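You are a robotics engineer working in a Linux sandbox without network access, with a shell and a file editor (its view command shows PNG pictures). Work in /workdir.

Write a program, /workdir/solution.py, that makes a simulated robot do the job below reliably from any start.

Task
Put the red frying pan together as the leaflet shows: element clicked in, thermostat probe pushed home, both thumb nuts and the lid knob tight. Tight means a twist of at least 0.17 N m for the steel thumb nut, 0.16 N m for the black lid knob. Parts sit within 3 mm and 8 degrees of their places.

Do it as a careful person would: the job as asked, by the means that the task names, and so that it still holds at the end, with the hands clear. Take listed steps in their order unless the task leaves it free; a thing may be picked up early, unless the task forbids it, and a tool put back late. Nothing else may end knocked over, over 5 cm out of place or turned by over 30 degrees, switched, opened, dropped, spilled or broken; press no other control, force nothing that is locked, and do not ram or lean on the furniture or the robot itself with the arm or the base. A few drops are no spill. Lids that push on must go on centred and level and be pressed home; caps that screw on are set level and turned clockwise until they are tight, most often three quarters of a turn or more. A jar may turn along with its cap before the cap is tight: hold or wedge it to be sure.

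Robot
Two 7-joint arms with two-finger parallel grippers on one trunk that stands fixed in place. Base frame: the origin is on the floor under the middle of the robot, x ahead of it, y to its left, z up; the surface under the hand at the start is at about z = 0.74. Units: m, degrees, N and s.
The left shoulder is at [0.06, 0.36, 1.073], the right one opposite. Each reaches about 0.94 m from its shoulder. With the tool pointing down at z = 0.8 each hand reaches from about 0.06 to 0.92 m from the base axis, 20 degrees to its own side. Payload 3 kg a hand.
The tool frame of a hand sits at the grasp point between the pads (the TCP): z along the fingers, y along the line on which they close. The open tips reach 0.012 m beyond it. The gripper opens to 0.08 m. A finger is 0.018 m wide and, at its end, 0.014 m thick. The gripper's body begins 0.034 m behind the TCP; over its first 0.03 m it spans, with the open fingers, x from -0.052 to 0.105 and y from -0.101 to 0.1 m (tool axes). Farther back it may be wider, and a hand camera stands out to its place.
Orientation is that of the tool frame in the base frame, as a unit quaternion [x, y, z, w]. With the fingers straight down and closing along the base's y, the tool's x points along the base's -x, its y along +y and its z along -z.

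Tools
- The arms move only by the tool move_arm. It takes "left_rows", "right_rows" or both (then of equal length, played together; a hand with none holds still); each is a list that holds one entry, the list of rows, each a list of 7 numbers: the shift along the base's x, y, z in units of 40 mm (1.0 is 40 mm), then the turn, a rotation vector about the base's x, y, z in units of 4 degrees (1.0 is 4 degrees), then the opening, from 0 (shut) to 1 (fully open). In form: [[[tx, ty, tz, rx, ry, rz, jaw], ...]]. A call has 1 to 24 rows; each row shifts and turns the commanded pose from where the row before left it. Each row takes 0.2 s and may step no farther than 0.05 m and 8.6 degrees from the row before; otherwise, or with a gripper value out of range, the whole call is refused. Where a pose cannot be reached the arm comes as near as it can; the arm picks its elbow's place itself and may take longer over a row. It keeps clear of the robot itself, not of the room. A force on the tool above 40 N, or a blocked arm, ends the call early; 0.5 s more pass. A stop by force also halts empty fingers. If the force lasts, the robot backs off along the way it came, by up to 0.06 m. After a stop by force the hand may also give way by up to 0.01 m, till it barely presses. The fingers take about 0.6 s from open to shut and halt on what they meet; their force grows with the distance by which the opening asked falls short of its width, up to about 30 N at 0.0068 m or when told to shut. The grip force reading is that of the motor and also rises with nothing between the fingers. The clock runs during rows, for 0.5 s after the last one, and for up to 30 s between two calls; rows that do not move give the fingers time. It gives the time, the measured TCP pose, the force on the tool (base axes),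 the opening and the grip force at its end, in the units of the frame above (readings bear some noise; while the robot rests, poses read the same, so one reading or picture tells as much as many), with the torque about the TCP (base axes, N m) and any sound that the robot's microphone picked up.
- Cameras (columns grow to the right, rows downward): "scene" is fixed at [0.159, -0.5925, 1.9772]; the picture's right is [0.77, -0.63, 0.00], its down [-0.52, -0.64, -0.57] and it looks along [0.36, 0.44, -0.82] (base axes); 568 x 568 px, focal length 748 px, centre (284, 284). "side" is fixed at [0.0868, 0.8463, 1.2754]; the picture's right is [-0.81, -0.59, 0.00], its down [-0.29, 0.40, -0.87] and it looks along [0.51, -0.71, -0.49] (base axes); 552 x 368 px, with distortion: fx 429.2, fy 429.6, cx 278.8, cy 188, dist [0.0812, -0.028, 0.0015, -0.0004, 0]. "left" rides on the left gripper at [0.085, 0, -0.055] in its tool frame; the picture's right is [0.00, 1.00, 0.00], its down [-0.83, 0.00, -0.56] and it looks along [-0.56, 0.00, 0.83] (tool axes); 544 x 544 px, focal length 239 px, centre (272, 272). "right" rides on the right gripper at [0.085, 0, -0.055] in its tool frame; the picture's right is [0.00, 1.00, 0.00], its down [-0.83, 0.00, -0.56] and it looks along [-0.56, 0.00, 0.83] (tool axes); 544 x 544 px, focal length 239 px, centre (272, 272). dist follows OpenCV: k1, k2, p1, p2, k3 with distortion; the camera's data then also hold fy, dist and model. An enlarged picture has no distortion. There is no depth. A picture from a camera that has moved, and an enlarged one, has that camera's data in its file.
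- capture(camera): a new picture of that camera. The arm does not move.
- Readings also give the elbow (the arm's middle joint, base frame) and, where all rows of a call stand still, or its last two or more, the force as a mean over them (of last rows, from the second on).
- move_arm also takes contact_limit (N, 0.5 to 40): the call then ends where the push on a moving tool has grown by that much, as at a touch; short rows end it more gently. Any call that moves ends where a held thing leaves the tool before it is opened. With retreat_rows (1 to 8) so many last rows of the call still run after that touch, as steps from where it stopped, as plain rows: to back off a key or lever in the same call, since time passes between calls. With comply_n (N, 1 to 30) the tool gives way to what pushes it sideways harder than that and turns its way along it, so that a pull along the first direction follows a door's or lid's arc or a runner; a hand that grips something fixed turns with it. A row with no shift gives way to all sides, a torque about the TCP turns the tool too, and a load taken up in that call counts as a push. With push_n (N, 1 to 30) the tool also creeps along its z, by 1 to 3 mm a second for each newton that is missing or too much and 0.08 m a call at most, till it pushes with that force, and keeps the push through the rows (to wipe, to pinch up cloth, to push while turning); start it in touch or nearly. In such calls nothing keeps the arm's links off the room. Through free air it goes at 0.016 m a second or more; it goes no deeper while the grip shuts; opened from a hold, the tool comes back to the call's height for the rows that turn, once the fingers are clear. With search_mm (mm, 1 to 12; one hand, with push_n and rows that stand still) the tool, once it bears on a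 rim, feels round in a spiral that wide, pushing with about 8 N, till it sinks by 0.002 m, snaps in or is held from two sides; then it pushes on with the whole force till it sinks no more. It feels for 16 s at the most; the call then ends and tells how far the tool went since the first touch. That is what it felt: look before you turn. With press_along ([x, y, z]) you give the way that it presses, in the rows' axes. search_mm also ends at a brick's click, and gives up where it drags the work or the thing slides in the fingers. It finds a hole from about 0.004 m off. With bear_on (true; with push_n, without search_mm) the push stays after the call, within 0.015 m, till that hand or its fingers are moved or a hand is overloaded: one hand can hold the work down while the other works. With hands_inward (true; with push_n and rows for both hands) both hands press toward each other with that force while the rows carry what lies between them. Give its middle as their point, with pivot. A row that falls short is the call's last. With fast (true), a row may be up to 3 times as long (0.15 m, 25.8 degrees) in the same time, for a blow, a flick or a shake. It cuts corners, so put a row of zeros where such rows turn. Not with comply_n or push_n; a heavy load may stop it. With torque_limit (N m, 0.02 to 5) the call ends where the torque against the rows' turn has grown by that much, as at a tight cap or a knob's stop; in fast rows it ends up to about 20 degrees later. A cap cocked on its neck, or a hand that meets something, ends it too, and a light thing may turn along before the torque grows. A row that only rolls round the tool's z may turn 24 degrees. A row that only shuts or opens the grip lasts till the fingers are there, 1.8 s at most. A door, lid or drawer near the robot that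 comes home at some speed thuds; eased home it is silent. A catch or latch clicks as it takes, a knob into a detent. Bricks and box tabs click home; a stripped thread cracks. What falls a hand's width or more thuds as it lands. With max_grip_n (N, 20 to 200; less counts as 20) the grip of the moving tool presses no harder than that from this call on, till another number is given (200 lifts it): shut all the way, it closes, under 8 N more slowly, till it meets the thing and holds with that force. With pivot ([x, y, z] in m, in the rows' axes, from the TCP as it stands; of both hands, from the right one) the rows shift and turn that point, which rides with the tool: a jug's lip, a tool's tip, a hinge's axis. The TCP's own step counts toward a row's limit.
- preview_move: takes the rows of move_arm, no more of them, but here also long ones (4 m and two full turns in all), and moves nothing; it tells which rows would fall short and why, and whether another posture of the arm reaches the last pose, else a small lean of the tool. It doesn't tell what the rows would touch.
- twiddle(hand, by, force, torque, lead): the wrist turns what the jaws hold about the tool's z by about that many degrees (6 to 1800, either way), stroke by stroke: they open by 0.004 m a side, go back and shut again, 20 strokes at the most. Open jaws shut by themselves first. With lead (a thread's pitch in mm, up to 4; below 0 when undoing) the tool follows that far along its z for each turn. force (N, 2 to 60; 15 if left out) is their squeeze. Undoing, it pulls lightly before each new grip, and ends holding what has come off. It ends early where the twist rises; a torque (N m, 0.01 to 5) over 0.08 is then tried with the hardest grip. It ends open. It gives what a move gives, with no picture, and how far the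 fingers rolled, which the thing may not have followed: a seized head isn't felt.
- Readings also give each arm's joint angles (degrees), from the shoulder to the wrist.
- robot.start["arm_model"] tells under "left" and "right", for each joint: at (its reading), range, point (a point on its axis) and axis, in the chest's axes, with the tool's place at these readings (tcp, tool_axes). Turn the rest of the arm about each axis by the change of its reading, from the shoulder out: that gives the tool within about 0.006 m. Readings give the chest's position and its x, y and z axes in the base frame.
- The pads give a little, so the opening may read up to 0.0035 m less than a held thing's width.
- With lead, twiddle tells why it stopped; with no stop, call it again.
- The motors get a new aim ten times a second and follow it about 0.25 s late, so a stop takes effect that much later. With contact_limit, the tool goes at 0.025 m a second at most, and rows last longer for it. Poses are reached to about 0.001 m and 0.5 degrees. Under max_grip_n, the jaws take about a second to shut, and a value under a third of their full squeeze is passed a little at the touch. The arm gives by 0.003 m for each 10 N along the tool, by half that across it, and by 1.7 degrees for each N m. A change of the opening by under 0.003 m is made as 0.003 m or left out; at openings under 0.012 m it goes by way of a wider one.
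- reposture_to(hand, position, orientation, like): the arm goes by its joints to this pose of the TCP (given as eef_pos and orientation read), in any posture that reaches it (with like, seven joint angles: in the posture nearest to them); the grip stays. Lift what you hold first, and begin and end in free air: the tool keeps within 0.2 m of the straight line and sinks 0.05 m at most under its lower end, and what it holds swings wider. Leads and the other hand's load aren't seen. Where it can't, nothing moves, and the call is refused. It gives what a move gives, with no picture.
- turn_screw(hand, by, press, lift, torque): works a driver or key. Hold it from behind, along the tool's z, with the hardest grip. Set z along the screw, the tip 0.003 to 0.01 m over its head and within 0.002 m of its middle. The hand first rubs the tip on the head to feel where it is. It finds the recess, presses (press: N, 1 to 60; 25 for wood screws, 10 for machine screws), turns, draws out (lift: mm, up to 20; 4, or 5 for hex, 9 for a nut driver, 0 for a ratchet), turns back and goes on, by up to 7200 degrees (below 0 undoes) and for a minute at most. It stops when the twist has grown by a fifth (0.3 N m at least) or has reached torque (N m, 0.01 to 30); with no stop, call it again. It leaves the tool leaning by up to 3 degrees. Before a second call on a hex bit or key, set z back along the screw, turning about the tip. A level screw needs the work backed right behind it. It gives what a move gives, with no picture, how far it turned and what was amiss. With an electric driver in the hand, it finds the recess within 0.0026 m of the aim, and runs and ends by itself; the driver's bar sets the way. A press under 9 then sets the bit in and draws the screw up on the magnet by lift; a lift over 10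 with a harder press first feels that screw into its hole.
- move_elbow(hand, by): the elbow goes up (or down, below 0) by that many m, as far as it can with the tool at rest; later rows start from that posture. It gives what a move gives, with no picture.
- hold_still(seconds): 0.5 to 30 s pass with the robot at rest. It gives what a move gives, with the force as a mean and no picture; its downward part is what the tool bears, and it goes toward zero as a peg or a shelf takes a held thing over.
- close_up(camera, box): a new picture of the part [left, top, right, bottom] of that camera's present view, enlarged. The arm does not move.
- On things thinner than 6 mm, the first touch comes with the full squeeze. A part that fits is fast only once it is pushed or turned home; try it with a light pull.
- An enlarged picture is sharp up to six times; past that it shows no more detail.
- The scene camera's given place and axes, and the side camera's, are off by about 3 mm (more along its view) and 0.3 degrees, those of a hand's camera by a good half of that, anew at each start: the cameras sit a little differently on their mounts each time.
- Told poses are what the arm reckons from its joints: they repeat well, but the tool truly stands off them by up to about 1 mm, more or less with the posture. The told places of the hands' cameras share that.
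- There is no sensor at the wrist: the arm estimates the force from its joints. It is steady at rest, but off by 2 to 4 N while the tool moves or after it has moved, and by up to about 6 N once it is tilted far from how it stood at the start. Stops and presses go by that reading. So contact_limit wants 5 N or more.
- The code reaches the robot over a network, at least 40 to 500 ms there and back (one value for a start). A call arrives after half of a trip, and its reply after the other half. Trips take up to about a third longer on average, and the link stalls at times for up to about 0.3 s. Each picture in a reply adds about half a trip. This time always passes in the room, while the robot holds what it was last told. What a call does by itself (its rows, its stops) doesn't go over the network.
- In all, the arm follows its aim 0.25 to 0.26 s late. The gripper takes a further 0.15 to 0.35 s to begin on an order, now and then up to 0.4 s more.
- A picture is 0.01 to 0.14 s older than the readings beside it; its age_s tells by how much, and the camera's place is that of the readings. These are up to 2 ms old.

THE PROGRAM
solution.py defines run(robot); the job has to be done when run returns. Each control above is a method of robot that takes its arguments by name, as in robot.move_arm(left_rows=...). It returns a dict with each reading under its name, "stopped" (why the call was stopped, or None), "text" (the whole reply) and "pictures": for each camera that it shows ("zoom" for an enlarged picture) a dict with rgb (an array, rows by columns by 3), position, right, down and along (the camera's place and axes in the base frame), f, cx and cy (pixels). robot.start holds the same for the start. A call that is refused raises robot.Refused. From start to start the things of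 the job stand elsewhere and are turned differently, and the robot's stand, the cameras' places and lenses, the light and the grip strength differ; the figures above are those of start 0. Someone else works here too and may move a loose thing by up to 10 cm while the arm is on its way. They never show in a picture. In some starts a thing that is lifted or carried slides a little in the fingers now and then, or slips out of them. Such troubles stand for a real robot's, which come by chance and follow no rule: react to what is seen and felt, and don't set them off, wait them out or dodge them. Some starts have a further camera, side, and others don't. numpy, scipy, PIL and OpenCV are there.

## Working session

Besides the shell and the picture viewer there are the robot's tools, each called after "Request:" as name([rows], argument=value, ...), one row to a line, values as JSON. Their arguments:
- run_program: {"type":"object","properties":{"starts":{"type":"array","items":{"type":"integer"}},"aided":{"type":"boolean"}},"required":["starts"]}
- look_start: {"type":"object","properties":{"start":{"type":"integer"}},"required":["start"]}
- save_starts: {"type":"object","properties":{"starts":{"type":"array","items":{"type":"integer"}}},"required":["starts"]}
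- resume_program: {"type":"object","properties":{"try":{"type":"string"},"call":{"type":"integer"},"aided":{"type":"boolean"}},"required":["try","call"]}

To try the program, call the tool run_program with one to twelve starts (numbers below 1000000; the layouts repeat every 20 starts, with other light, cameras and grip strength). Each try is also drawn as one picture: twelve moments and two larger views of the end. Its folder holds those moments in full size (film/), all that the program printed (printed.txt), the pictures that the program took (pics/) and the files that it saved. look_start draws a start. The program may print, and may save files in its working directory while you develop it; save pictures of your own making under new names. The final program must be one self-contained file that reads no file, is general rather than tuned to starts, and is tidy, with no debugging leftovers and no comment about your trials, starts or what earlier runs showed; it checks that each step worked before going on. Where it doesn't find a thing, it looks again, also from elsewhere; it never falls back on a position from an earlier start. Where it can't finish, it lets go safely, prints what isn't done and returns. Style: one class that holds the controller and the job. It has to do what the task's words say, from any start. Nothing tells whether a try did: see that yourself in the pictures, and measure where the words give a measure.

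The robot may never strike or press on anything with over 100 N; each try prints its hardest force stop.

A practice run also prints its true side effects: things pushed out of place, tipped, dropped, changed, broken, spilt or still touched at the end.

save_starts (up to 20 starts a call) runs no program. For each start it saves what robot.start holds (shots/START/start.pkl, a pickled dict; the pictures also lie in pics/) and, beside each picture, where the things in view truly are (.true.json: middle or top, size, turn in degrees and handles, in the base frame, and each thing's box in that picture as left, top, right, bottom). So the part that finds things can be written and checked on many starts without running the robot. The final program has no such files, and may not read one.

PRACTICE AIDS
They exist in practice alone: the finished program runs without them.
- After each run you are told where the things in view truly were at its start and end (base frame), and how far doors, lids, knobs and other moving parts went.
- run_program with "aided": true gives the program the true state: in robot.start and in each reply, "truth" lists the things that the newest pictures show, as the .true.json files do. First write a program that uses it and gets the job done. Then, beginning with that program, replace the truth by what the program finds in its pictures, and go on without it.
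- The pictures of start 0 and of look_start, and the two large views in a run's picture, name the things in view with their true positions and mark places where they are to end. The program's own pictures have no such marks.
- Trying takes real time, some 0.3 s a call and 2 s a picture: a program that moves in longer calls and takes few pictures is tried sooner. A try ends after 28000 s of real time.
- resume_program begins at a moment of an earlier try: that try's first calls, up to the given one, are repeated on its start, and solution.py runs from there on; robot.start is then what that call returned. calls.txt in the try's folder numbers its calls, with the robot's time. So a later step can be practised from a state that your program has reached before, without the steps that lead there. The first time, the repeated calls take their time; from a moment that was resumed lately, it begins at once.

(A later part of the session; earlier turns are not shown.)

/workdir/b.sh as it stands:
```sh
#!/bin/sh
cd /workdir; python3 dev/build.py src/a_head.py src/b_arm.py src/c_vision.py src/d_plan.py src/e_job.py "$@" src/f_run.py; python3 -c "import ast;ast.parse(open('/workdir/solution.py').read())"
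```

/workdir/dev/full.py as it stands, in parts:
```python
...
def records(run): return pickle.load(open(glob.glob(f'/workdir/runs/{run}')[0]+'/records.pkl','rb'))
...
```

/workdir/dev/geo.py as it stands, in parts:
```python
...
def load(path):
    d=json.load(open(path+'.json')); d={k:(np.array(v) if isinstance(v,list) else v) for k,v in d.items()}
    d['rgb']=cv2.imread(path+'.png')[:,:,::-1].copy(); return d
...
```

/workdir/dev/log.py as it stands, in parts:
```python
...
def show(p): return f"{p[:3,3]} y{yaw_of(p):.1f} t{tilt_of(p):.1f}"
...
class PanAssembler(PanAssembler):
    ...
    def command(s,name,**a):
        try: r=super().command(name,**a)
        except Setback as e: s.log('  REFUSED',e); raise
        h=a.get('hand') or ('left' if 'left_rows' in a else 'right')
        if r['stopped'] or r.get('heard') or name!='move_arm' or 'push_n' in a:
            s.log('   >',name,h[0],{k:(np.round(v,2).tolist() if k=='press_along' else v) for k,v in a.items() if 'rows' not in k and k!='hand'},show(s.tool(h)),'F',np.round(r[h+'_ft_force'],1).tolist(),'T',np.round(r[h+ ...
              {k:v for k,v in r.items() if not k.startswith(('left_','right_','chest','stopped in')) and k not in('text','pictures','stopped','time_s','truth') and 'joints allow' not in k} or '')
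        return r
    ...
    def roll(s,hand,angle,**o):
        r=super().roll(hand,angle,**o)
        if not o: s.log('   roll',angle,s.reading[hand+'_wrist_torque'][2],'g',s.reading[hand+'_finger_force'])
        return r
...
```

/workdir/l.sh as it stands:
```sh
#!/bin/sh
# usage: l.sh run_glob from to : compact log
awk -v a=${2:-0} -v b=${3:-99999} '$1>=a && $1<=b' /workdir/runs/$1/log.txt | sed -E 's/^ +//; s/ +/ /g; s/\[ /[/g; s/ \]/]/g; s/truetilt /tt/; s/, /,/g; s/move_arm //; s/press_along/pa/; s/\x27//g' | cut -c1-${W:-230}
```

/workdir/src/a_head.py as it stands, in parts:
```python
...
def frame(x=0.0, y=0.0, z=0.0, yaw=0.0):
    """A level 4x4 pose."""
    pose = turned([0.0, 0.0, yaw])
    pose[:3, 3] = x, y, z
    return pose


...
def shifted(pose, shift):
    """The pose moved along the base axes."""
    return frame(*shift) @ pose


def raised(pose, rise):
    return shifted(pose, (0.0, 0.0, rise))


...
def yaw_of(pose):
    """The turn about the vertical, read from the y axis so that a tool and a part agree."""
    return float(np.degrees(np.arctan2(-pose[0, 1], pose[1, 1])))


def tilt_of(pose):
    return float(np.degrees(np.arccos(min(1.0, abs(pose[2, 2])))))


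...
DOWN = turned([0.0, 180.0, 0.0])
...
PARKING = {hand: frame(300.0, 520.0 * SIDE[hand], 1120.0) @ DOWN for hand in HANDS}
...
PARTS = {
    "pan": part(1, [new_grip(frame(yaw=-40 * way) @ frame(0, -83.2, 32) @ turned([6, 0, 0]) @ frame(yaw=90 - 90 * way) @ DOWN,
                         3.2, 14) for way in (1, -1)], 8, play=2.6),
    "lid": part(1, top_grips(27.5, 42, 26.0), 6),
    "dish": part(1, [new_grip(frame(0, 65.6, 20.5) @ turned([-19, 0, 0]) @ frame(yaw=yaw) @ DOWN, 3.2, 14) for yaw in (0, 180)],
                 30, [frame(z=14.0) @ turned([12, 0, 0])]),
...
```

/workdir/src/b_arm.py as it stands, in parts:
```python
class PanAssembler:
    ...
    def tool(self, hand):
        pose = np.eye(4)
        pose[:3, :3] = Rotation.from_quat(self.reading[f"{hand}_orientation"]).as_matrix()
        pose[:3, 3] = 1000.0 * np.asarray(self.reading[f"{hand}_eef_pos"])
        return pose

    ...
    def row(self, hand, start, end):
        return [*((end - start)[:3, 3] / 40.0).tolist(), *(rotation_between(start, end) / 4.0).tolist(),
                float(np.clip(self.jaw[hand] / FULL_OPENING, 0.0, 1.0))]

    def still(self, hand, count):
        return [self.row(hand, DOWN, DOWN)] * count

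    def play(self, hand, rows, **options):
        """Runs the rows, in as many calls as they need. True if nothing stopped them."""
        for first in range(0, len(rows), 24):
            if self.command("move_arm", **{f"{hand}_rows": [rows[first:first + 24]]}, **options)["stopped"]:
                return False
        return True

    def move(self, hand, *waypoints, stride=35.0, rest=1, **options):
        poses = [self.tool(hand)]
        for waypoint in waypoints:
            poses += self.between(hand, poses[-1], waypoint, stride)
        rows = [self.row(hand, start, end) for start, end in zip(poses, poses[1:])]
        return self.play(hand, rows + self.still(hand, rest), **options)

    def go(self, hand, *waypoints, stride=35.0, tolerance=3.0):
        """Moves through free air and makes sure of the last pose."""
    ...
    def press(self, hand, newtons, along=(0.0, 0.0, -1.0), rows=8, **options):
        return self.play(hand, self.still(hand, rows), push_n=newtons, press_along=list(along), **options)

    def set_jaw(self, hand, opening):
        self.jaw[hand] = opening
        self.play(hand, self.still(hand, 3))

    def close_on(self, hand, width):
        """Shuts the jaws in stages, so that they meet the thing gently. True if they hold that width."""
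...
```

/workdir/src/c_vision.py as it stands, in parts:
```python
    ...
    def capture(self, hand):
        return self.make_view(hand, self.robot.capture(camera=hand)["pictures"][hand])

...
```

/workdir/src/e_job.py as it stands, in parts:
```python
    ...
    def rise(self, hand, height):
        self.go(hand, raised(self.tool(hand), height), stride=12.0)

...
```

```bash
cd /workdir; W=200 ./l.sh 037_start61 0 9999 | tail -24; echo; W=200 ./l.sh 037_start56 | tail -62
```

```text
18 29 find element 1 [[404.9 369.3 744.8] y87.5 t0.0 err [-0.1 0.3 0.8] y-0.5 tt0]
18 29 find handle 2 [[385.5 -150.8 743.8] y111.1 t0.0 err [-0.3 -0. -0.2] y0.1 tt0,[463.1 -109.7 743.8] y-89.4 t0.0 err [-2.9 0.3 -0.2] y0.6 truetilt 0]
18 29 find knob 1 [[368.3 -330. 739.5] y-0.0 t0.0 err [-1.7 -2. -4.5] y-0.0 tt0]
18 29 find probe 1 [[429.7 -249.9 744.3] y35.1 t0.0 err [-1.1 0.4 0.3] y-0.9 tt0]
18 29 find nut 2 [[556.2 -43.3 739.5] y0.0 t0.0 err [-0.8 0.7 -0.5] y0.0 tt0,[794.9 -128.9 739.] y-0.0 t0.0 err [-0.1 0.1 -1.] y-0.0 truetilt 0]
18 29 == place_stand real 301
23 71 M stand [21,23] sup 0.67/20 [530.5 132.4 741.2] y-105.5 t0.0 d[0.5 0. 1.2] err [0.3 0.1 1.2] y-0.5 tt0
23 71 == clear_the_way real 337
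23 71 == fit_part dish real 339
27 82 M socket [25,27] sup 1.00/1 [530.6 132. 740.4] y-105.5 t0.0 d[0.1 -0.3 0.4] 
27 82 fetch dish left grip [0. 65.6 20.5] y180.0 t19.0 w 3.2
29 86 M dish [29] sup 0.98/1 [403.1 502. 743.9] y135.0 t0.0 d[0.2 -0.6 -0.3] err [0.1 0. -0.1] y-0.0 tt0
31 90 M dish [29,31] sup 0.91/1 [403.1 502.2 744.] y135.0 t0.0 d[-0. 0.1 0.1] err [0.1 0.2 0.] y0.0 tt0
38 99 M dish [38] sup 0.87/2 [400.8 501.8 774.8] y135.1 t3.9 d[-1.9 -0.8 -2.7] err [-0.2 -0.2 5.8] y-0.0 tt4
38 99 held off [1.2 1.5 -4.] [3.8 0.3 0.2] w 2.5
39 105 SETBACK the left hand fell short
39 105 BACK_OFF
40 106 BACK_OFF
41 106 BACK_OFF
42 107 BACK_OFF
43 108 BACK_OFF
44 109 BACK_OFF
45 110 BACK_OFF
46 111 END real 379

347 1202 M nut [345,347] sup 0.94/1 [541.3 -28.6 841.9] y-91.7 t0.1 d[-0.1 0. 1.1] err [0.3 0.4 -0.1] y-0.0 tt0
350 1244 > twiddle l {by: 540.0,lead: 1.0,torque: 0.3} [540.3 -28.7 858.] y-131.2 t0.2 F [1.2,2.0,1.9] T [-0.33,-0.12,-0.1] w 37.6 STOP:the wrist rose to the torque asked for {fingers rolled: 219.0,st
354 1252 roll -30.0 0.02 g 0.0
357 1262 roll 50.0 0.21 g 38.7
359 1278 > twiddle l {by: 150.0,lead: 1.0,torque: 0.2} [540.5 -27.8 857.2] y-130.5 t0.3 F [0.4,2.9,-1.1] T [-0.35,-0.16,-0.16] w 37.8 STOP:the wrist rose to the torque asked for {fingers rolled: 18.0,
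365 1287 M nut [363,365] sup 0.99/1 [540.7 -28.5 841.9] y-91.7 t0.0 d[-0.6 0.1 -0.3] err [-0.3 0.5 -0.1] y0.0 tt0
365 1287 inspect second nut True [-1.7 -0.6 -0.3] tilt 0.0
365 1287 == fit_part lid real 2119
370 1302 M rim [368,370] sup 0.89/1 [545.3 83.8 798.7] y88.3 t0.0 d[0.8 2. 0.7] 
370 1302 fetch lid right grip [0. 0. 38.] y-0.0 t0.0 w 27.5
372 1306 M lid [372] sup 1.00/1 [590.2 -247.4 744.] y60.0 t0.0 d[-1.4 -0.6 0.2] err [0.2 0.6 0.] y-0.0 tt0
374 1310 M lid [372,374] sup 0.95/1 [590.1 -247.6 744.4] y60.0 t0.1 d[-0.2 -0.2 0.3] err [0.1 0.4 0.4] y0.0 tt0
380 1322 M lid [380] sup 0.87/2 [589.7 -247.7 779.3] y60.0 t0.2 d[-0. 0.3 -0.5] err [-0.3 0.3 0.3] y-0.0 tt0
380 1322 held off [0.3 -0. -0.2] [0.2 -0.1 -0.2] w 27.5
382 1328 M lid [382] sup 0.92/1 [545.6 84.2 868.2] y88.1 t0.2 d[-0. -0. 0.1] err [-0.4 0.2 1.2] y0.0 tt0
382 1328 held off [0.3 -0. -0.2] [0.2 0.1 -0.2] w 27.5
386 1336 > r {contact_limit: 6.0} [545.1 83.4 875.6] y88.2 t0.4 F [3.5,2.1,-3.1] T [-0.32,0.27,0.07] w 27.5 STOP:w 7 (right hand): the force on the tool changed by as much as was asked; the 
386 1336 touch_down 0.0 xy [0. -0.]
386 1336 let_go [545.4 83.7 837.4] y88.1 t0.2
392 1346 M lid [390,392] sup 0.84/3 [545.1 84.2 837.2] y88.1 t0.1 d[-0.3 0.4 -0.2] err [0.1 1.2 0.2] y0.0 tt0
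392 1346 inspect lid True [0.4 0.3 -0.2] tilt 0.1
392 1346 == fit_part knob real 2176
396 1353 M lid [394,396] sup 0.81/5 [545. 84.1 837.] y88.1 t0.0 d[-0.1 -0.1 -0.4] err [-0. 1.1 0.] y0.0 tt0
396 1353 fetch knob right grip [0. 0. 25.] y-0.0 t0.0 w 38.0
398 1359 M knob [398] sup 1.00/1 [359.4 -357.1 740.9] y75.0 t0.0 d[-1.2 0.4 1.7] err [0.4 -0.1 0.9] y-0.0 tt0
400 1362 M knob [398,400] sup 0.99/1 [359.4 -357. 741.8] y75.0 t0.0 d[0.1 0.1 0.9] err [0.4 -0. 1.8] y0.0 tt0
405 1372 M knob [405] sup 1.00/1 [359.1 -356.9 776.5] y75.1 t0.6 d[0.2 0. -0.6] err [0.1 0.1 1.5] y0.0 tt0
405 1372 held off [-0.2 0. -0.2] [0.5 0.2 0.5] w 38.1
407 1379 M knob [407] sup 1.00/1 [544.7 83.7 913.2] y88.3 t0.4 d[-0. 0. -0.] err [-0.3 -0.3 2.2] y-0.0 tt1
407 1379 held off [-0.2 0.1 -0.2] [0.6 0.2 0.5] w 38.1
409 1384 > r {contact_limit: 6.0} [545.4 84.2 906.4] y88.1 t0.5 F [0.8,1.3,-1.6] T [-0.13,0.09,0.04] w 38.1 STOP:w 8 (right hand): the force on the tool changed by as much as was asked; the 
409 1384 touch_down 1.0 xy [0.5 0.1]
409 1384 let_go [545.5 84.1 881.2] y88.6 t0.2
413 1391 M knob [413] sup 0.99/1 [545.6 84. 880.9] y88.6 t0.0 d[0. -0.1 -0.3] err [0.6 0. 0.9] y-0.0 tt0
415 1394 M knob [413,415] sup 0.57/20 FAILED
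415 1394 SETBACK the pictures dont show the knob where it was expected
415 1394 BACK_OFF
416 1398 LOCATE knob [545.5 84.1 881.2] y88.6 t0.0
418 1402 find knob 1 []
418 1402 find knob 1 []
418 1402 find knob 1 []
431 1432 find knob 1 []
431 1432 find knob 1 []
431 1432 find knob 1 [[546.3 84.5 880.9] y-0.0 t0.0 err [1.3 0.5 0.9] y-0.0 tt0]
431 1432 == fit_part knob real 2258
433 1438 M knob [433] sup 1.00/1 [545.2 83.7 879.5] y-76.4 t0.0 d[-1. -0.8 -1.4] err [0.2 -0.3 -0.5] y0.0 tt0
435 1442 M knob [433,435] sup 0.84/4 [545.3 83.6 880.3] y-76.4 t0.0 d[0.1 -0.1 0.8] err [0.3 -0.4 0.3] y0.0 tt0
438 1492 > twiddle l {by: 720.0,lead: 1.0,torque: 0.3} [545.2 83.2 902.8] y103.4 t0.8 F [-1.3,2.8,0.3] T [-0.28,-0.42,0.0] w 58.5 {fingers rolled: 720.0,strokes: 5}
443 1500 SETBACK the left hand fell short
443 1500 BACK_OFF
444 1502 == fit_part knob real 2375
445 1503 SETBACK the left hand fell short
445 1503 BACK_OFF
446 1505 == fit_part knob real 2378
447 1507 SETBACK the left hand fell short
447 1507 BACK_OFF
448 1509 == fit_part knob real 2380
449 1510 SETBACK the left hand fell short
449 1510 BACK_OFF
451 1514 BACK_OFF
453 1517 BACK_OFF
455 1521 END real 2388
```

```bash
cd /workdir; cp solution.py /tmp/solution_037.py; cat > solution.py <<'E'
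import numpy as np, pickle
def run(robot):
    s=robot.start
    print(s['text'])
    for h in ('left','right'):
        for rows in ([[0,0,0.5,0,0,0,s[h+'_grip_width']/0.08]]*2,):
            r=robot.preview_move(**{h+'_rows':[rows]}); print(h,{k:v for k,v in r.items() if k!='pictures'})
E
sed -n '36,46p' runs/037_start61/calls.txt; python3 - <<'E'
import pickle,glob
f=sorted(glob.glob('/workdir/shots/*/start.pkl'))[0]
d=pickle.load(open(f,'rb')); print(d['arm_model'])
E
```

```text
36 97.7 s move_arm
37 99.4 s move_arm
38 99.6 s close_up
39 104.7 s move_arm
40 105.5 s move_arm
41 106.4 s move_arm
42 107.3 s move_arm
43 108.2 s move_arm
44 109.1 s move_arm
45 110.0 s move_arm
46 110.9 s move_arm
{'left': {'at': [12.37, -12.67, 5.99, 136.18, 1.56, 56.46, 17.22], 'range': [[-164.0, 164.0], [-99.0, 99.0], [-164.0, 164.0], [6.0, 174.0], [-164.0, 164.0], [-33.0, 179.0], [-209.0, 119.0]], 'point': [[0.06, 0.36, 0.0], [0.06, 0.36, 0.0], [-0.0077, 0.3748, 0.3083], [0.0687, 0.3493, 0.3263], [0.4169, 0.2382, 0.1827], [0.4169, 0.2382, 0.1827], [0.5009, 0.212, 0.0756]], 'axis': [[0.0, 0.0, -1.0], [0.2142, 0.9768, 0.0], [0.2142, -0.047, -0.9757], [0.3125, 0.9497, 0.0229], [-0.7953, 0.2484, 0.5529], [0.2982, 0.9545, 0.0001], [0.0005, -0.0003, 1.0]], 'slides': [False, False, False, False, False, False, False], 'tcp': [0.5008, 0.212, -0.0244], 'tool_axes': [[-1.0, 0.0022, 0.0005], [0.0022, 1.0, 0.0003], [-0.0005, 0.0003, -1.0]]}, 'right': {'at': [10.52, -10.39, 5.3, 132.65, 1.14, 57.72, 15.11], 'range': [[-164.0, 164.0], [-99.0, 99.0], [-164.0, 164.0], [6.0, 174.0], [-164.0, 164.0], [-33.0, 179.0], [-209.0, 119.0]], 'point': [[0.06, -0.36, 0.0], [0.06, -0.36, 0.0], [0.004, -0.3704, 0.3108], [0.082, -0.3482, 0.3256], [0.4375, -0.2503, 0.1901], [0.4375, -0.2503, 0.1901], [0.5224, -0.2274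, 0.0831]], 'axis': [[0.0, 0.0, 1.0], [-0.1826, 0.9832, 0.0], [-0.1773, -0.0329, 0.9836], [-0.2712, 0.9624, -0.0167], [0.8159, 0.2207, -0.5344], [-0.261, 0.9653, 0.0002], [-0.0005, 0.0001, -1.0]], 'slides': [False, False, False, False, False, False, False], 'tcp': [0.5223, -0.2274, -0.0169], 'tool_axes': [[-1.0, -0.0002, 0.0005], [-0.0002, 1.0, 0.0001], [-0.0005, 0.0001, -1.0]]}}
```

Request:
resume_program(try="037_start61", call=39)

```text
start 61: the program crashed; ended at 105 s after 2 calls; force stops 0; side effects: frypan dish is still touched; picture: runs/038_start61/film.png
truly, at the start (base frame, m): frying pan stand middle [0.494, 0.142, 0.783], turned -105.0 degrees; reflector dish middle [0.403, 0.502, 0.752], turned -92.0 degrees; red pan middle [0.574, 0.439, 0.772], turned -92.0 degrees; side handle middle [0.466, -0.129, 0.755], turned -90.0 degrees; side handle middle [0.379, -0.133, 0.755], turned 111.0 degrees; round glass lid middle [0.584, -0.253, 0.77], turned -90.0 degrees; grey thermostat probe middle [0.424, -0.241, 0.761], turned 36.0 degrees; heating element middle [0.405, 0.369, 0.755], turned -92.0 degrees; steel thumb nut middle [0.795, -0.129, 0.747], turned -44.0 degrees; steel thumb nut middle [0.557, -0.044, 0.747], turned -25.0 degrees; black lid knob middle [0.37, -0.328, 0.759], turned -88.0 degrees; frying pan leaflet middle [0.845, 0.18, 0.873], turned -74.0 degrees; cream enamel tray middle [0.51, -0.215, 0.746], turned -90.0 degrees; white enamel tray middle [0.499, 0.442, 0.746], turned -92.0 degrees
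truly, at the end (base frame, m): frying pan stand middle [0.494, 0.142, 0.783], turned -105.0 degrees; reflector dish middle [0.51, 0.2, 0.865], turned -116.0 degrees; red pan middle [0.574, 0.439, 0.772], turned -92.0 degrees; side handle middle [0.466, -0.129, 0.755], turned -90.0 degrees; side handle middle [0.379, -0.133, 0.755], turned 111.0 degrees; round glass lid middle [0.584, -0.253, 0.77], turned -90.0 degrees; grey thermostat probe middle [0.424, -0.241, 0.761], turned 36.0 degrees; heating element middle [0.405, 0.369, 0.755], turned -92.0 degrees; steel thumb nut middle [0.795, -0.129, 0.747], turned -44.0 degrees; steel thumb nut middle [0.557, -0.044, 0.747], turned -25.0 degrees; black lid knob middle [0.37, -0.328, 0.759], turned -88.0 degrees; white enamel tray middle [0.499, 0.442, 0.746], turned -92.0 degrees; frying pan leaflet middle [0.845, 0.18, 0.873], turned -74.0 degrees; cream enamel tray middle [0.51, -0.215, 0.746], turned -90.0 degrees
time_s: 104.7
left_eef_pos: [0.4516, 0.1777, 0.8892]
left_orientation: [0.572, 0.813, 0.089, 0.064]
left_ft_force: [0.0, 1.0, -1.0]
left_wrist_torque: [0.02, 0.3, -0.12]
left_grip_width: 0.0025
left_finger_force: 38.1
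left_joint angles: [72.5, 26.2, -51.2, 122.7, -158.8, -32.7, 118.6]
left_elbow: [0.177, 0.202, 1.3342]
left hand out of reach, approached as far as the arm can: row 15 (row 15: joint 6, 7 at its end (1 is at the shoulder); short by 0.01 m and 1.0 degrees)
right_eef_pos: [0.3005, -0.5196, 1.1192]
right_orientation: [0.002, 1.0, 0.001, 0.001]
right_ft_force: [-0.3, 0.7, -0.4]
right_wrist_torque: [-0.17, 0.0, -0.05]
right_grip_width: 0.0801
right_finger_force: 0.0
right_joint angles: [-6.2, -54.7, -21.3, 153.7, -17.4, 79.5, -15.4]
right_elbow: [-0.155, -0.367, 1.318]
left joints allow a turn about the tool's z of: [330.0, 0.0]
chest position: [0.0, -0.0, 1.0729]
chest axes: [[1.0, -0.0001, 0.0], [0.0001, 1.0, -0.0001], [0.0, 0.0001, 1.0]]
left {'stopped': None, 'text': 'left hand would fall short: row 1, 2 (row 1: joint 6, 7 at its end (1 is at the shoulder); short by 0.012 m and 1.0 degrees; another posture of the arm reaches the last pose)', 'left hand would fall short': 'row 1, 2 (row 1: joint 6, 7 at its end (1 is at the shoulder); short by 0.012 m and 1.0 degrees; another posture of the arm reaches the last pose)'}
Traceback (most recent call last):
  File "solution.py", line 7, in run
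    r=robot.preview_move(**{h+'_rows':[rows]}); print(h,{k:v for k,v in r.items() if k!='pictures'})
Refused: 1.00125 is not a number from 0 to 1
```

```bash
cd /workdir; W=190 ./l.sh 037_start57 | tail -42; echo; W=170 ./l.sh 037_start58 | tail -48
```

```text
230 473 M nut [228,230] sup 0.97/1 [588.6 -20.2 849.4] y81.5 t0.1 d[-0. -0. 1.] err [-0.4 -0.2 1.4] y0.0 tt0
233 519 > twiddle r {by: 720.0,lead: 1.0,torque: 0.3} [588.1 -20. 863.2] y-99.2 t0.4 F [1.7,-0.2,-1.6] T [0.02,0.29,-0.06] w 37.9 {stops so far: 1,the hardest at 40 N,fingers rolled: 720.0,s
237 570 > twiddle r {by: 720.0,lead: 1.0,torque: 0.3} [587.7 -20.2 860.7] y-99.1 t0.4 F [1.8,0.7,-0.9] T [-0.05,0.19,0.07] w 37.9 {stops so far: 1,the hardest at 40 N,fingers rolled: 720.0,s
242 621 > twiddle r {by: 720.0,lead: 1.0,torque: 0.3} [587.9 -18.6 859.1] y-98.5 t0.6 F [1.2,1.6,-2.9] T [-0.21,0.05,0.08] w 37.9 {stops so far: 1,the hardest at 40 N,fingers rolled: 720.0,s
246 652 > twiddle r {by: 360.0,lead: 1.0,torque: 0.3} [587.9 -19.5 859.3] y-98.4 t0.0 F [2.5,-0.4,-2.3] T [0.01,0.24,0.05] w 37.4 {stops so far: 1,the hardest at 40 N,fingers rolled: 360.0,s
252 665 roll -30.0 -0.07 g 0.0
255 674 roll 50.0 0.46 g 29.8
257 685 > twiddle r {by: 150.0,lead: 1.0,torque: 0.2} [587.4 -18.4 857.4] y-88.2 t0.3 F [2.8,0.2,-1.4] T [0.03,0.24,0.07] w 38.2 {stops so far: 1,the hardest at 40 N,fingers rolled: 150.0,st
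263 694 M nut [261,263] sup 0.96/1 [587.3 -18.4 843.2] y81.5 t0.0 d[-1.4 1.8 1.] err [0.3 -0.4 1.2] y0.0 tt0
263 694 inspect first nut True [-1.9 -1.5 1.] tilt 0.0
263 694 SETBACK the first nut isnt fast yet
263 694 BACK_OFF
264 696 == fit_part first nut real 1168
266 702 M nut [266] sup 1.00/1 [587.2 -18.4 842.5] y81.5 t0.0 d[-0.1 0. -0.7] err [0.2 -0.4 0.5] y0.0 tt0
268 704 M nut [266,268] sup 0.89/1 [587.1 -18.4 843.3] y81.5 t0.0 d[-0.1 -0. 0.8] err [0.1 -0.4 1.3] y-0.0 tt0
273 759 > twiddle r {by: 720.0,lead: 1.0,torque: 0.3} [586.5 -18.5 860.] y-98.0 t0.5 F [2.3,0.2,-1.5] T [0.03,0.17,0.12] w 38.4 {stops so far: 1,the hardest at 40 N,fingers rolled: 720.0,str
277 774 > twiddle r {by: 32.25309203179677,lead: 1.0,torque: 0.3} [587.4 -19. 857.9] y49.1 t0.1 F [1.8,1.0,-2.5] T [-0.12,0.16,0.1] w 38.4 {stops so far: 1,the hardest at 40 N,fingers rolled
280 780 roll -30.0 0.08 g 0.1
283 789 roll 50.0 0.27 g 28.9
285 801 > twiddle r {by: 150.0,lead: 1.0,torque: 0.2} [586.4 -19.1 856.8] y-88.5 t0.2 F [3.4,-0.7,-3.0] T [0.09,0.32,-0.09] w 37.9 {stops so far: 1,the hardest at 40 N,fingers rolled: 150.0,
291 809 M nut [289,291] sup 0.97/1 [586.2 -19.2 843.] y81.5 t0.0 d[-0.9 -0.7 0.8] err [0.2 -0.2 1.] y-0.0 tt0
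291 809 inspect first nut True [-1.3 -2.6 0.8] tilt 0.0
291 809 SETBACK the first nut isnt fast yet
291 809 BACK_OFF
292 812 == fit_part first nut real 1373
294 816 M nut [294] sup 1.00/1 [586. -19.5 842.5] y66.5 t0.0 d[-0.2 -0.3 -0.4] err [0. -0.5 0.5] y-0.0 tt0
296 819 M nut [294,296] sup 0.93/1 [586. -19.5 843.2] y66.5 t0.0 d[-0.1 -0. 0.7] err [-0. -0.5 1.2] y0.0 tt0
301 883 > twiddle r {by: 720.0,lead: 1.0,torque: 0.3} [585.5 -19.9 860.] y66.9 t0.1 F [1.4,1.7,-2.5] T [-0.13,0.09,0.14] w 37.9 {stops so far: 1,the hardest at 40 N,fingers rolled: 720.0,str
304 888 roll -30.0 0.02 g 0.0
307 897 roll 50.0 0.21 g 30.9
309 909 > twiddle r {by: 150.0,lead: 1.0,torque: 0.2} [584.8 -20.4 857.3] y-103.2 t0.2 F [2.9,0.7,-2.0] T [-0.12,0.26,0.0] w 38.4 {stops so far: 1,the hardest at 40 N,fingers rolled: 150.0,s
313 915 SETBACK the right hand fell short
313 915 BACK_OFF
314 917 == fit_part first nut real 1563
315 919 SETBACK the right hand fell short
315 919 BACK_OFF
316 920 == fit_part first nut real 1566
317 922 SETBACK the right hand fell short
317 922 BACK_OFF
320 926 BACK_OFF
323 930 BACK_OFF
324 931 END real 1574

223 475 let_go [778.5 191.9 818.2] y90.6 t0.3
229 483 M handle [227,229] sup 0.86/2 [778.3 191.4 818.8] y89.5 t4.6 d[-0.2 -0.5 0.3] err [1.3 -0.6 4.8] y-0.5 tt5
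229 483 inspect second handle True [-0.9 0. 0.3] tilt 4.6
229 483 == fit_part first nut real 807
234 496 M handle [232,234] sup 0.89/2 [778.9 -31.8 818.6] y-89.8 t1.6 d[-1.1 0. 0.1] err [-1.1 0.2 2.6] y0.2 tt2
234 496 M stud [232,234] sup 0.88/1 [778.5 -31.9 854.6] y-89.7 t0.0 d[-0.2 0.1 0.6] 
234 496 fetch nut right grip [0. 0. 15.] y-0.0 t0.0 w 23.7
236 500 M nut [236] sup 1.00/1 [638.3 -71.9 740.5] y60.1 t0.4 d[-0.4 -0.1 0.3] err [-0.7 0.1 0.5] y-0.0 tt0
238 502 M nut [236,238] sup 0.97/1 [638.4 -71.9 740.7] y60.1 t0.3 d[0. -0. 0.2] err [-0.6 0.1 0.7] y-0.0 tt0
245 513 M nut [245] sup 1.00/1 [638.9 -72.6 775.9] y60.0 t0.5 d[0.6 0.2 -0.6] err [-0.1 -0.6 0.9] y0.0 tt0
245 513 held off [-0.3 -0.1 -0.3] [-0.3 0.6 0.1] w 23.8
247 517 M nut [247] sup 0.98/1 [779.3 -32. 879.] y75.3 t0.4 d[0.1 0.1 -0.] err [0.3 -0. 1.] y0.0 tt1
247 517 held off [-0.2 -0.2 -0.3] [-0.3 0.4 0.1] w 23.8
249 522 > r {contact_limit: 6.0} [778.6 -32. 863.2] y75.3 t0.8 F [-1.1,1.8,-2.9] T [0.25,0.0,0.12] w 23.8 STOP:w 7 (right hand): the force on the tool changed by as much 
249 522 touch_down -0.3 xy [0.2 -0.1]
249 522 let_go [778.7 -32. 847.9] y75.4 t0.4
253 527 M nut [253] sup 0.99/1 [779. -32.3 847.7] y60.4 t0.0 d[0.3 -0.4 -0.1] err [-0. -0.3 -0.3] y-0.0 tt0
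255 530 M nut [253,255] sup 0.66/20 FAILED
255 530 SETBACK the pictures dont show the nut where it was expected
255 530 BACK_OFF
256 533 LOCATE nut [778.7 -32. 847.9] y60.4 t0.0
258 537 find nut 1 []
258 537 find nut 1 []
258 537 find nut 1 [[777. -33.2 851.4] y0.0 t0.0 err [-2. -1.2 3.4] y-0.0 tt0]
258 537 == fit_part first nut real 858
262 544 M handle [260,262] sup 0.94/1 [779.1 -32.2 819.] y-89.4 t2.5 d[0.1 -0.2 0.5] err [-0.6 0.8 3.] y-0.4 tt2
262 544 M stud [260,262] sup 0.00/20 FAILED
262 544 SETBACK the pictures dont show the stud where it was expected
262 544 BACK_OFF
263 546 LOCATE pan [778.3 79.3 798.] y-89.7 t0.0
265 550 find pan 1 [[777.3 80. 798.4] y69.1 t0.0 err [-0.7 0. 0.4] y-21.9 tt0]
265 550 == fit_part first nut real 870
269 558 M handle [267,269] sup 0.15/20 FAILED
269 558 SETBACK the pictures dont show the handle where it was expected
269 558 BACK_OFF
270 562 LOCATE pan [777.3 80. 798.] y-110.9 t0.0
272 567 find pan 1 [[777.6 80.2 798.3] y68.9 t0.0 err [-0.4 0.2 0.3] y-22.1 tt0]
272 567 == fit_part first nut real 885
276 575 M handle [274,276] sup 0.15/20 FAILED
276 575 SETBACK the pictures dont show the handle where it was expected
276 575 BACK_OFF
277 579 LOCATE pan [777.6 80.2 798.] y-110.9 t0.0
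279 583 find pan 1 [[777.3 80.2 798.1] y68.7 t0.0 err [-0.7 0.2 0.1] y-22.3 tt0]
279 583 == fit_part first nut real 900
283 591 M handle [281,283] sup 0.13/20 FAILED
283 591 SETBACK the pictures dont show the handle where it was expected
283 591 BACK_OFF
285 601 END real 913
```

```bash
cd /workdir; cat dev/build.py; cat dev/e1.py | head -40; sed -n '244,258p' runs/037_start57/calls.txt; W=330 ./l.sh 037_start56 280 347 | grep -v ' M ' | sed -E 's/F \[[^]]*\] //; s/\{by/by/' | cut -c1-210
```

```text
import sys
parts=sys.argv[1:]
open('/workdir/solution.py','w').write(''.join(open('/workdir/'+p).read() for p in parts))

class PanAssembler(PanAssembler):
    def tz(s,h,n=3):
        v=[]
        for _ in range(n):
            s.command('hold_still',seconds=1.5); v.append(s.reading[h+'_wrist_torque'][2])
        return np.round(v,2).tolist()
    def F(s,h): return np.round(s.reading[h+'_ft_force'],1).tolist()
    def work(s):
        if s.reading['time_s']<900: s.nut()
        else: s.probe()
    def ny(s,h): return [x['yaw'] for x in s.robot.capture(camera=h)['truth'] if 'nut' in x['name'] and x['centre'][2]>.8]
    def nut(s):
        h='left'; s.jaw[h]=36
        home=frame(601.1,209.7,857,-90)@DOWN
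        s.go(h,home,tolerance=.5); print('cw',s.tz(h))
        s.close_on(h,23.7); print('closed',s.opening(h),s.reading[h+'_finger_force'],s.tz(h),s.ny(h))
        for step in [8]*10+[-8]*18:
            s.play(h,[s.row(h,DOWN,frame(yaw=step/2)@DOWN)]*2); print(round(yaw_of(s.tool(h)),1),s.ny(h),s.tz(h),s.F(h),round(s.opening(h),1))
        s.set_jaw(h,36); print('open',s.tz(h))
    def probe(s):
        h='left'; s.jaw[h]=0; along=np.array([-0.045,-0.999,0]); p0=s.tool(h)[:3,3].copy()
        def rep(tag):
            heard=s.reading.get('heard')
            T={t['name'].split()[-1]:t['centre'] for t in s.robot.capture(camera=h)['truth']}
            print(tag,round((s.tool(h)[:3,3]-p0)@along,1),s.F(h),s.F('right'),heard,T.get('probe'),T.get('stand'))
        r='right'; s.jaw[r]=0
        top=frame(454,45,907+12+6,90)@DOWN
        s.go(r,raised(top,150),top,stride=25); s.press(r,28,rows=10,bear_on=True); rep('braced')
        for n in (12,16,20,24,28,30):
            s.press(h,n,along,rows=10); rep(f'push {n}')
            if (s.tool(h)[:3,3]-p0)@along>8: break
        for i in range(12):
            s.play(h,[s.row(h,DOWN,shifted(DOWN,-1.0*along))]+s.still(h,3)); rep('pull')
244 628.0 s move_arm
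245 629.0 s move_arm
246 652.4 s twiddle
247 653.7 s move_arm
248 659.3 s move_arm
249 660.3 s move_arm
250 661.7 s move_arm
251 663.0 s move_arm
252 664.8 s move_arm
253 667.2 s move_arm
254 672.8 s move_arm
255 673.8 s move_arm
256 675.5 s move_arm
257 685.3 s twiddle
258 686.7 s move_arm
291 893 > twiddle l by: 720.0,lead: 1.0,torque: 0.3} [541. -29.1 861.9] y-92.5 t1.1 T [-0.13,0.01,-0.13] w 37.8 {fingers rolled: 720.0,strokes: 6}
295 950 > twiddle l by: 720.0,lead: 1.0,torque: 0.3} [541.1 -28.3 859.4] y-91.9 t0.3 T [-0.3,-0.11,-0.06] w 37.8 {fingers rolled: 720.0,strokes: 6}
298 1006 > twiddle l by: 720.0,lead: 1.0,torque: 0.3} [541.7 -29.3 857.] y-92.3 t0.6 T [0.04,-0.28,-0.03] w 37.8 {fingers rolled: 720.0,strokes: 6}
301 1019 > twiddle l by: 146.07432714069546,lead: 1.0,torque: 0.3} [540.9 -28.6 857.8] y122.4 t0.0 T [-0.02,-0.19,0.01] w 38.1 {fingers rolled: 146.0,strokes: 2}
305 1030 roll -30.0 -0.08 g 0.1
308 1040 roll 50.0 0.25 g 38.4
310 1052 > twiddle l by: 150.0,lead: 1.0,torque: 0.2} [540.8 -28.2 857.2] y98.3 t0.2 T [-0.06,-0.06,0.0] w 38.5 {fingers rolled: 150.0,strokes: 2}
318 1077 inspect second nut True [-1.1 0.2 -0.7] tilt 0.0
318 1077 SETBACK the second nut isnt fast yet
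318 1077 BACK_OFF
319 1080 == fit_part second nut real 1738
326 1139 > twiddle l by: 540.0,lead: 1.0,torque: 0.3} [540.4 -28.8 857.8] y-92.1 t0.1 T [-0.14,-0.22,-0.15] w 38.1 {fingers rolled: 540.0,strokes: 5}
329 1144 roll -30.0 0.01 g 0.0
332 1154 roll 50.0 0.09 g 38.5
334 1166 > twiddle l by: 150.0,lead: 1.0,torque: 0.2} [540.7 -29.2 857.9] y98.4 t0.1 T [-0.41,-0.15,-0.14] w 38.5 {fingers rolled: 150.0,strokes: 2}
342 1191 inspect second nut True [-1.5 -0.1 -0.6] tilt 0.0
342 1191 SETBACK the second nut isnt fast yet
342 1191 BACK_OFF
343 1194 == fit_part second nut real 1937
```

```bash
cd /workdir; cat > dev/e2.py <<'E'

class PanAssembler(PanAssembler):
    def tz(s,h): return s.reading[h+'_wrist_torque'][2]
    def ny(s,h): return [(x['yaw'],x['centre'][2]) for x in s.robot.capture(camera=h)['truth'] if 'nut' in x['name'] and x['centre'][2]>.8]
    def series(s,h,n,step):
        v=[]
        for _ in range(n):
            s.play(h,[s.row(h,DOWN,frame(yaw=-step/2)@DOWN)]*2+s.still(h,2)); v.append(s.tz(h))
        return f"{np.mean(v):.3f} sd {np.std(v):.3f} {np.round(v,2).tolist()}"
    def work(s):
        np.set_printoptions(precision=3)
        h='right'; s.jaw[h]=36; s.grip=PARTS['nut'].grips[0]; home=s.tool(h)
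        print(show(home),s.reading[h+'_joint angles'],s.reading[h+'_wrist_torque'],s.reading[h+'_orientation'],'start',s.ny(h))
        print('rest',[ (s.command('hold_still',seconds=t),s.tz(h))[1] for t in (.5,.5,.5,3,3,3,10,10)])
        s.roll(h,-30); print('idle',s.series(h,12,3))
        s.close_on(h,23.7); print('closed',s.reading[h+'_finger_force'],s.ny(h))
        for i in range(2):
            print('slip',s.series(h,12,3),s.ny(h))
        print('rest',[ (s.command('hold_still',seconds=t),s.tz(h))[1] for t in (.5,.5,.5,3,3,3,10,10)])
        s.set_jaw(h,36); print('open',s.ny(h)); print('idle',s.series(h,8,3))
        for tq in (.1,.13,.16,.19,.22):
            s.go(h,home,tolerance=.5); r=s.command('twiddle',hand=h,by=100.0,torque=tq,force=60); print(tq,r['stopped'],r['fingers rolled'],s.ny(h)); s.set_jaw(h,36)
        s.go(h,home,tolerance=.5); s.roll(h,-40); s.close_on(h,23.7)
        s.play(h,[s.row(h,DOWN,frame(yaw=-22)@DOWN)]*3); print('fast',s.ny(h)); s.set_jaw(h,36)
        s.go(h,shifted(home,(0,0,-2.0)),tolerance=.5); s.roll(h,-40); s.close_on(h,23.7)
        s.roll(h,50); print('deep',s.ny(h)); s.set_jaw(h,36)
        s.go(h,home,tolerance=.5); s.roll(h,-40); s.close_on(h,23.7); s.press(h,10)
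        s.roll(h,50,push_n=10); print('pushed',s.ny(h),show(s.tool(h))); s.set_jaw(h,36)
        s.go(h,raised(home,25),tolerance=.5); s.set_jaw(h,13); s.roll(h,-40); s.move(h,raised(s.tool(h),-20),stride=3,contact_limit=6); s.press(h,30)
        print('top',show(s.tool(h))); s.roll(h,60,push_n=30); print('top',s.ny(h),s.reading[h+'_ft_force']); s.rise(h,20)
E
./b.sh dev/log.py dev/e2.py
```

```text
(no output)
```

Request:
resume_program(try="037_start57", call=252, aided=true)

```text
start 57: the program ran to its end; ended at 978 s after 128 calls; force stops 1, the hardest at 40 N; side effects: none; picture: runs/039_start57/film.png
truly, at the start (base frame, m): frying pan stand middle [0.451, 0.089, 0.783], turned -84.0 degrees; reflector dish middle [0.366, 0.472, 0.752], turned -88.0 degrees; red pan middle [0.541, 0.421, 0.772], turned -88.0 degrees; side handle middle [0.436, -0.129, 0.755], turned -90.0 degrees; side handle middle [0.358, -0.129, 0.755], turned -90.0 degrees; round glass lid middle [0.555, -0.253, 0.77], turned -90.0 degrees; grey thermostat probe middle [0.39, -0.23, 0.761], turned -90.0 degrees; heating element middle [0.378, 0.339, 0.755], turned -88.0 degrees; steel thumb nut middle [0.6, -0.117, 0.751], turned -90.0 degrees; steel thumb nut middle [0.463, -0.052, 0.747], turned 37.0 degrees; black lid knob middle [0.355, -0.292, 0.759], turned 124.0 degrees; cream enamel tray middle [0.48, -0.215, 0.746], turned -90.0 degrees; frying pan leaflet middle [0.784, 0.168, 0.873], turned -90.0 degrees; white enamel tray middle [0.465, 0.419, 0.746], turned -88.0 degrees
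truly, at the end (base frame, m): frying pan stand middle [0.537, 0.088, 0.783], turned -84.0 degrees; reflector dish middle [0.575, 0.091, 0.778], turned -68.0 degrees; red pan middle [0.576, 0.092, 0.826], turned -84.0 degrees; side handle middle [0.591, -0.039, 0.829], turned -83.0 degrees; side handle middle [0.56, 0.222, 0.828], turned 98.0 degrees; round glass lid middle [0.555, -0.253, 0.77], turned -90.0 degrees; grey thermostat probe middle [0.39, -0.23, 0.761], turned -90.0 degrees; heating element middle [0.576, 0.092, 0.785], turned -84.0 degrees; steel thumb nut middle [0.6, -0.117, 0.751], turned -90.0 degrees; steel thumb nut middle [0.588, -0.02, 0.849], turned -13.0 degrees; black lid knob middle [0.355, -0.292, 0.759], turned 124.0 degrees; cream enamel tray middle [0.48, -0.215, 0.746], turned -90.0 degrees; frying pan leaflet middle [0.784, 0.168, 0.873], turned -90.0 degrees; white enamel tray middle [0.465, 0.419, 0.746], turned -88.0 degrees
[588.3 -19.9 857.6] y111.6 t0.4 [-100.7, -44.9, 128.5, 107.2, 45.5, 50.8, -106.5] [0.02, 0.18, -0.07] [0.827, -0.562, 0.001, -0.003] start [(-5.0, 0.849)]
rest [-0.08, -0.08, -0.09, -0.09, -0.09, -0.08, -0.07, -0.1]
idle 0.068 sd 0.057 [0.16, 0.13, 0.16, 0.1, 0.05, 0.07, 0.04, 0.08, 0.03, 0.0, -0.02, 0.02]
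closed 30.3 [(-5.0, 0.849)]
slip 0.104 sd 0.099 [0.01, 0.21, 0.13, 0.31, 0.17, 0.11, 0.2, 0.03, 0.06, -0.01, 0.06, -0.03] [(-8.0, 0.849)]
slip 0.236 sd 0.076 [0.17, 0.24, 0.36, 0.33, 0.32, 0.27, 0.27, 0.2, 0.18, 0.08, 0.23, 0.18] [(-9.0, 0.849)]
rest [0.12, 0.12, -0.02, 0.13, 0.11, 0.11, 0.17, 0.09]
open [(-9.0, 0.849)]
idle 0.003 sd 0.021 [0.04, 0.0, -0.02, -0.01, -0.01, -0.02, 0.01, 0.03]
0.1 the twist at the wrist rose to the torque asked for 0.0 [(-9.0, 0.849)]
0.13 the twist at the wrist rose to the torque asked for 0.0 [(-9.0, 0.849)]
0.16 the twist at the wrist rose to the torque asked for 16.0 [(-9.0, 0.849)]
0.19 the twist at the wrist rose to the torque asked for 16.0 [(-9.0, 0.849)]
0.22 the twist at the wrist rose to the torque asked for 2.0 [(-9.0, 0.849)]
fast [(-10.0, 0.849)]
deep [(-10.0, 0.849)]
pushed [(-12.0, 0.849)] [588.7 -22.5 854.5] y102.2 t0.4
top [589.8 -20.7 867.2] y151.6 t1.3
top [(-7.0, 0.835)] [3.5, -1.6, 11.9]
```

```bash
cd /workdir; cat > dev/e2.py <<'E'

class PanAssembler(PanAssembler):
    def ny(s,h): return [(x['yaw'],x['centre'][2]) for x in s.robot.capture(camera=h)['truth'] if 'nut' in x['name'] and x['centre'][2]>.8]
    def work(s):
        h='right'; s.jaw[h]=36; s.grip=PARTS['nut'].grips[0]; home=s.tool(h); total=0; late=0
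        print(show(home),s.ny(h))
        for i in range(44):
            t=s.reading['time_s']
            r=s.command('twiddle',hand=h,by=120.0,torque=.17,force=60,lead=1.0); total+=r['fingers rolled']; y=s.ny(h)
            print(i,'S' if r['stopped'] else '-',r['fingers rolled'],y,round(r['time_s']-t),end=' | '); s.set_jaw(h,36)
            s.go(h,raised(home,max(-6,-total/360)),tolerance=.8)
            late+= y[0][1]<.8495 and r['fingers rolled']<60
            if late>9: break
        for i in range(5):
            r=s.command('twiddle',hand=h,by=120.0,torque=1.0,force=60); print('W',r['stopped'],r['fingers rolled'],s.ny(h)); s.set_jaw(h,36)
            s.go(h,raised(home,-6),tolerance=.8)
E
./b.sh dev/log.py dev/e2.py; sed -n '229,234p' runs/037_start57/calls.txt
```

```text
229 472.6 s move_arm
230 472.9 s close_up
231 474.5 s move_arm
232 476.7 s move_arm
233 519.3 s twiddle
234 520.7 s move_arm
```

Request:
resume_program(try="037_start57", call=232, aided=true)

```text
start 57: the program ran to its end; ended at 990 s after 147 calls; force stops 1, the hardest at 40 N; side effects: none; picture: runs/040_start57/film.png
truly, at the start (base frame, m): frying pan stand middle [0.451, 0.089, 0.783], turned -84.0 degrees; reflector dish middle [0.366, 0.472, 0.752], turned -88.0 degrees; red pan middle [0.541, 0.421, 0.772], turned -88.0 degrees; side handle middle [0.436, -0.129, 0.755], turned -90.0 degrees; side handle middle [0.358, -0.129, 0.755], turned -90.0 degrees; round glass lid middle [0.555, -0.253, 0.77], turned -90.0 degrees; grey thermostat probe middle [0.39, -0.23, 0.761], turned -90.0 degrees; heating element middle [0.378, 0.339, 0.755], turned -88.0 degrees; steel thumb nut middle [0.6, -0.117, 0.751], turned -90.0 degrees; steel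 thumb nut middle [0.463, -0.052, 0.747], turned 37.0 degrees; black lid knob middle [0.355, -0.292, 0.759], turned 124.0 degrees; cream enamel tray middle [0.48, -0.215, 0.746], turned -90.0 degrees; frying pan leaflet middle [0.784, 0.168, 0.873], turned -90.0 degrees; white enamel tray middle [0.465, 0.419, 0.746], turned -88.0 degrees
truly, at the end (base frame, m): frying pan stand middle [0.537, 0.088, 0.783], turned -83.0 degrees; reflector dish middle [0.576, 0.091, 0.778], turned -68.0 degrees; red pan middle [0.576, 0.093, 0.826], turned -84.0 degrees; side handle middle [0.591, -0.038, 0.829], turned -85.0 degrees; side handle middle [0.561, 0.223, 0.829], turned 96.0 degrees; round glass lid middle [0.555, -0.253, 0.77], turned -90.0 degrees; grey thermostat probe middle [0.39, -0.23, 0.761], turned -90.0 degrees; heating element middle [0.576, 0.092, 0.785], turned -84.0 degrees; steel thumb nut middle [0.6, -0.117, 0.751], turned -90.0 degrees; steel thumb nut middle [0.588, -0.019, 0.849], turned -11.0 degrees; black lid knob middle [0.355, -0.292, 0.759], turned 124.0 degrees; cream enamel tray middle [0.48, -0.215, 0.746], turned -90.0 degrees; frying pan leaflet middle [0.784, 0.168, 0.873], turned -90.0 degrees; white enamel tray middle [0.465, 0.419, 0.746], turned -88.0 degrees
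[588.5 -20.3 864.5] y81.6 t0.1 [(-1.0, 0.855)]
0 - 120.0 [(-121.0, 0.855)] 8 | 1 - 120.0 [(119.0, 0.854)] 8 | 2 - 120.0 [(-1.0, 0.854)] 8 | 3 - 120.0 [(-120.0, 0.854)] 8 | 4 - 120.0 [(120.0, 0.853)] 8 | 5 - 120.0 [(0.0, 0.853)] 8 | 6 - 120.0 [(-120.0, 0.853)] 8 | 7 - 120.0 [(121.0, 0.852)] 8 | 8 - 120.0 [(1.0, 0.852)] 8 | 9 - 120.0 [(-119.0, 0.852)] 8 | 10 - 120.0 [(121.0, 0.851)] 8 | 11 - 120.0 [(2.0, 0.851)] 8 | 12 - 120.0 [(-117.0, 0.851)] 8 | 13 - 120.0 [(123.0, 0.85)] 8 | 14 - 120.0 [(4.0, 0.85)] 8 | 15 - 120.0 [(-115.0, 0.85)] 8 | 16 - 120.0 [(125.0, 0.849)] 8 | 17 - 120.0 [(6.0, 0.849)] 8 | 18 S 2.0 [(-3.0, 0.849)] 13 | 19 S 2.0 [(-5.0, 0.849)] 13 | 20 S 1.0 [(-6.0, 0.849)] 14 | 21 S 2.0 [(-1.0, 0.849)] 13 | 22 S 2.0 [(-2.0, 0.849)] 13 | 23 S 2.0 [(-3.0, 0.849)] 13 | 24 S 8.0 [(-1.0, 0.849)] 13 | 25 S 2.0 [(-4.0, 0.849)] 13 | 26 S 2.0 [(-6.0, 0.849)] 13 | 27 S 2.0 [(-5.0, 0.849)] 13 | W None 120.0 [(-10.0, 0.849)]
W None 120.0 [(-10.0, 0.849)]
W None 120.0 [(-10.0, 0.849)]
W None 120.0 [(-11.0, 0.849)]
W None 120.0 [(-11.0, 0.849)]
```

```bash
cd /workdir; cat > /tmp/mk.py <<'E'
import pickle,numpy as np
R=pickle.load(open('/workdir/runs/037_start57/records.pkl','rb'))
seen={}
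for r in R:
    for v in r['views']: seen[v['n']]=(v['hand'],np.round(v['tool'],4).tolist())
L=[seen[n] for n in sorted(seen)][:52]
open('/workdir/dev/e2.py','w').write('POSES='+repr(L)+'''
class PanAssembler(PanAssembler):
    def J(s,h): return ' '.join(f'{a:.0f}' for a in s.reading[h+'_joint angles'])
    def work(s):
        for h,p in POSES:
            p=np.array(p); p[2,3]=max(p[2,3],880)
            if s.hand not in (None,h):
                o=s.hand; s.go(o,raised(s.tool(o),max(0,1000-s.tool(o)[2,3])),PARKING[o]); print('park',o[0],s.J(o))
            s.hand=h; z=max(s.tool(h)[2,3],p[2,3])
            try: s.go(h,raised(s.tool(h),z-s.tool(h)[2,3]),raised(p,z-p[2,3]),p)
            except Setback as e: print(e)
            print(h[0],' '.join(f'{a:.0f}' for a in (*p[:3,3],yaw_of(p),tilt_of(p))),':',s.J(h))
''')
E
python3 /tmp/mk.py; ./b.sh dev/e2.py
```

```text
(no output)
```

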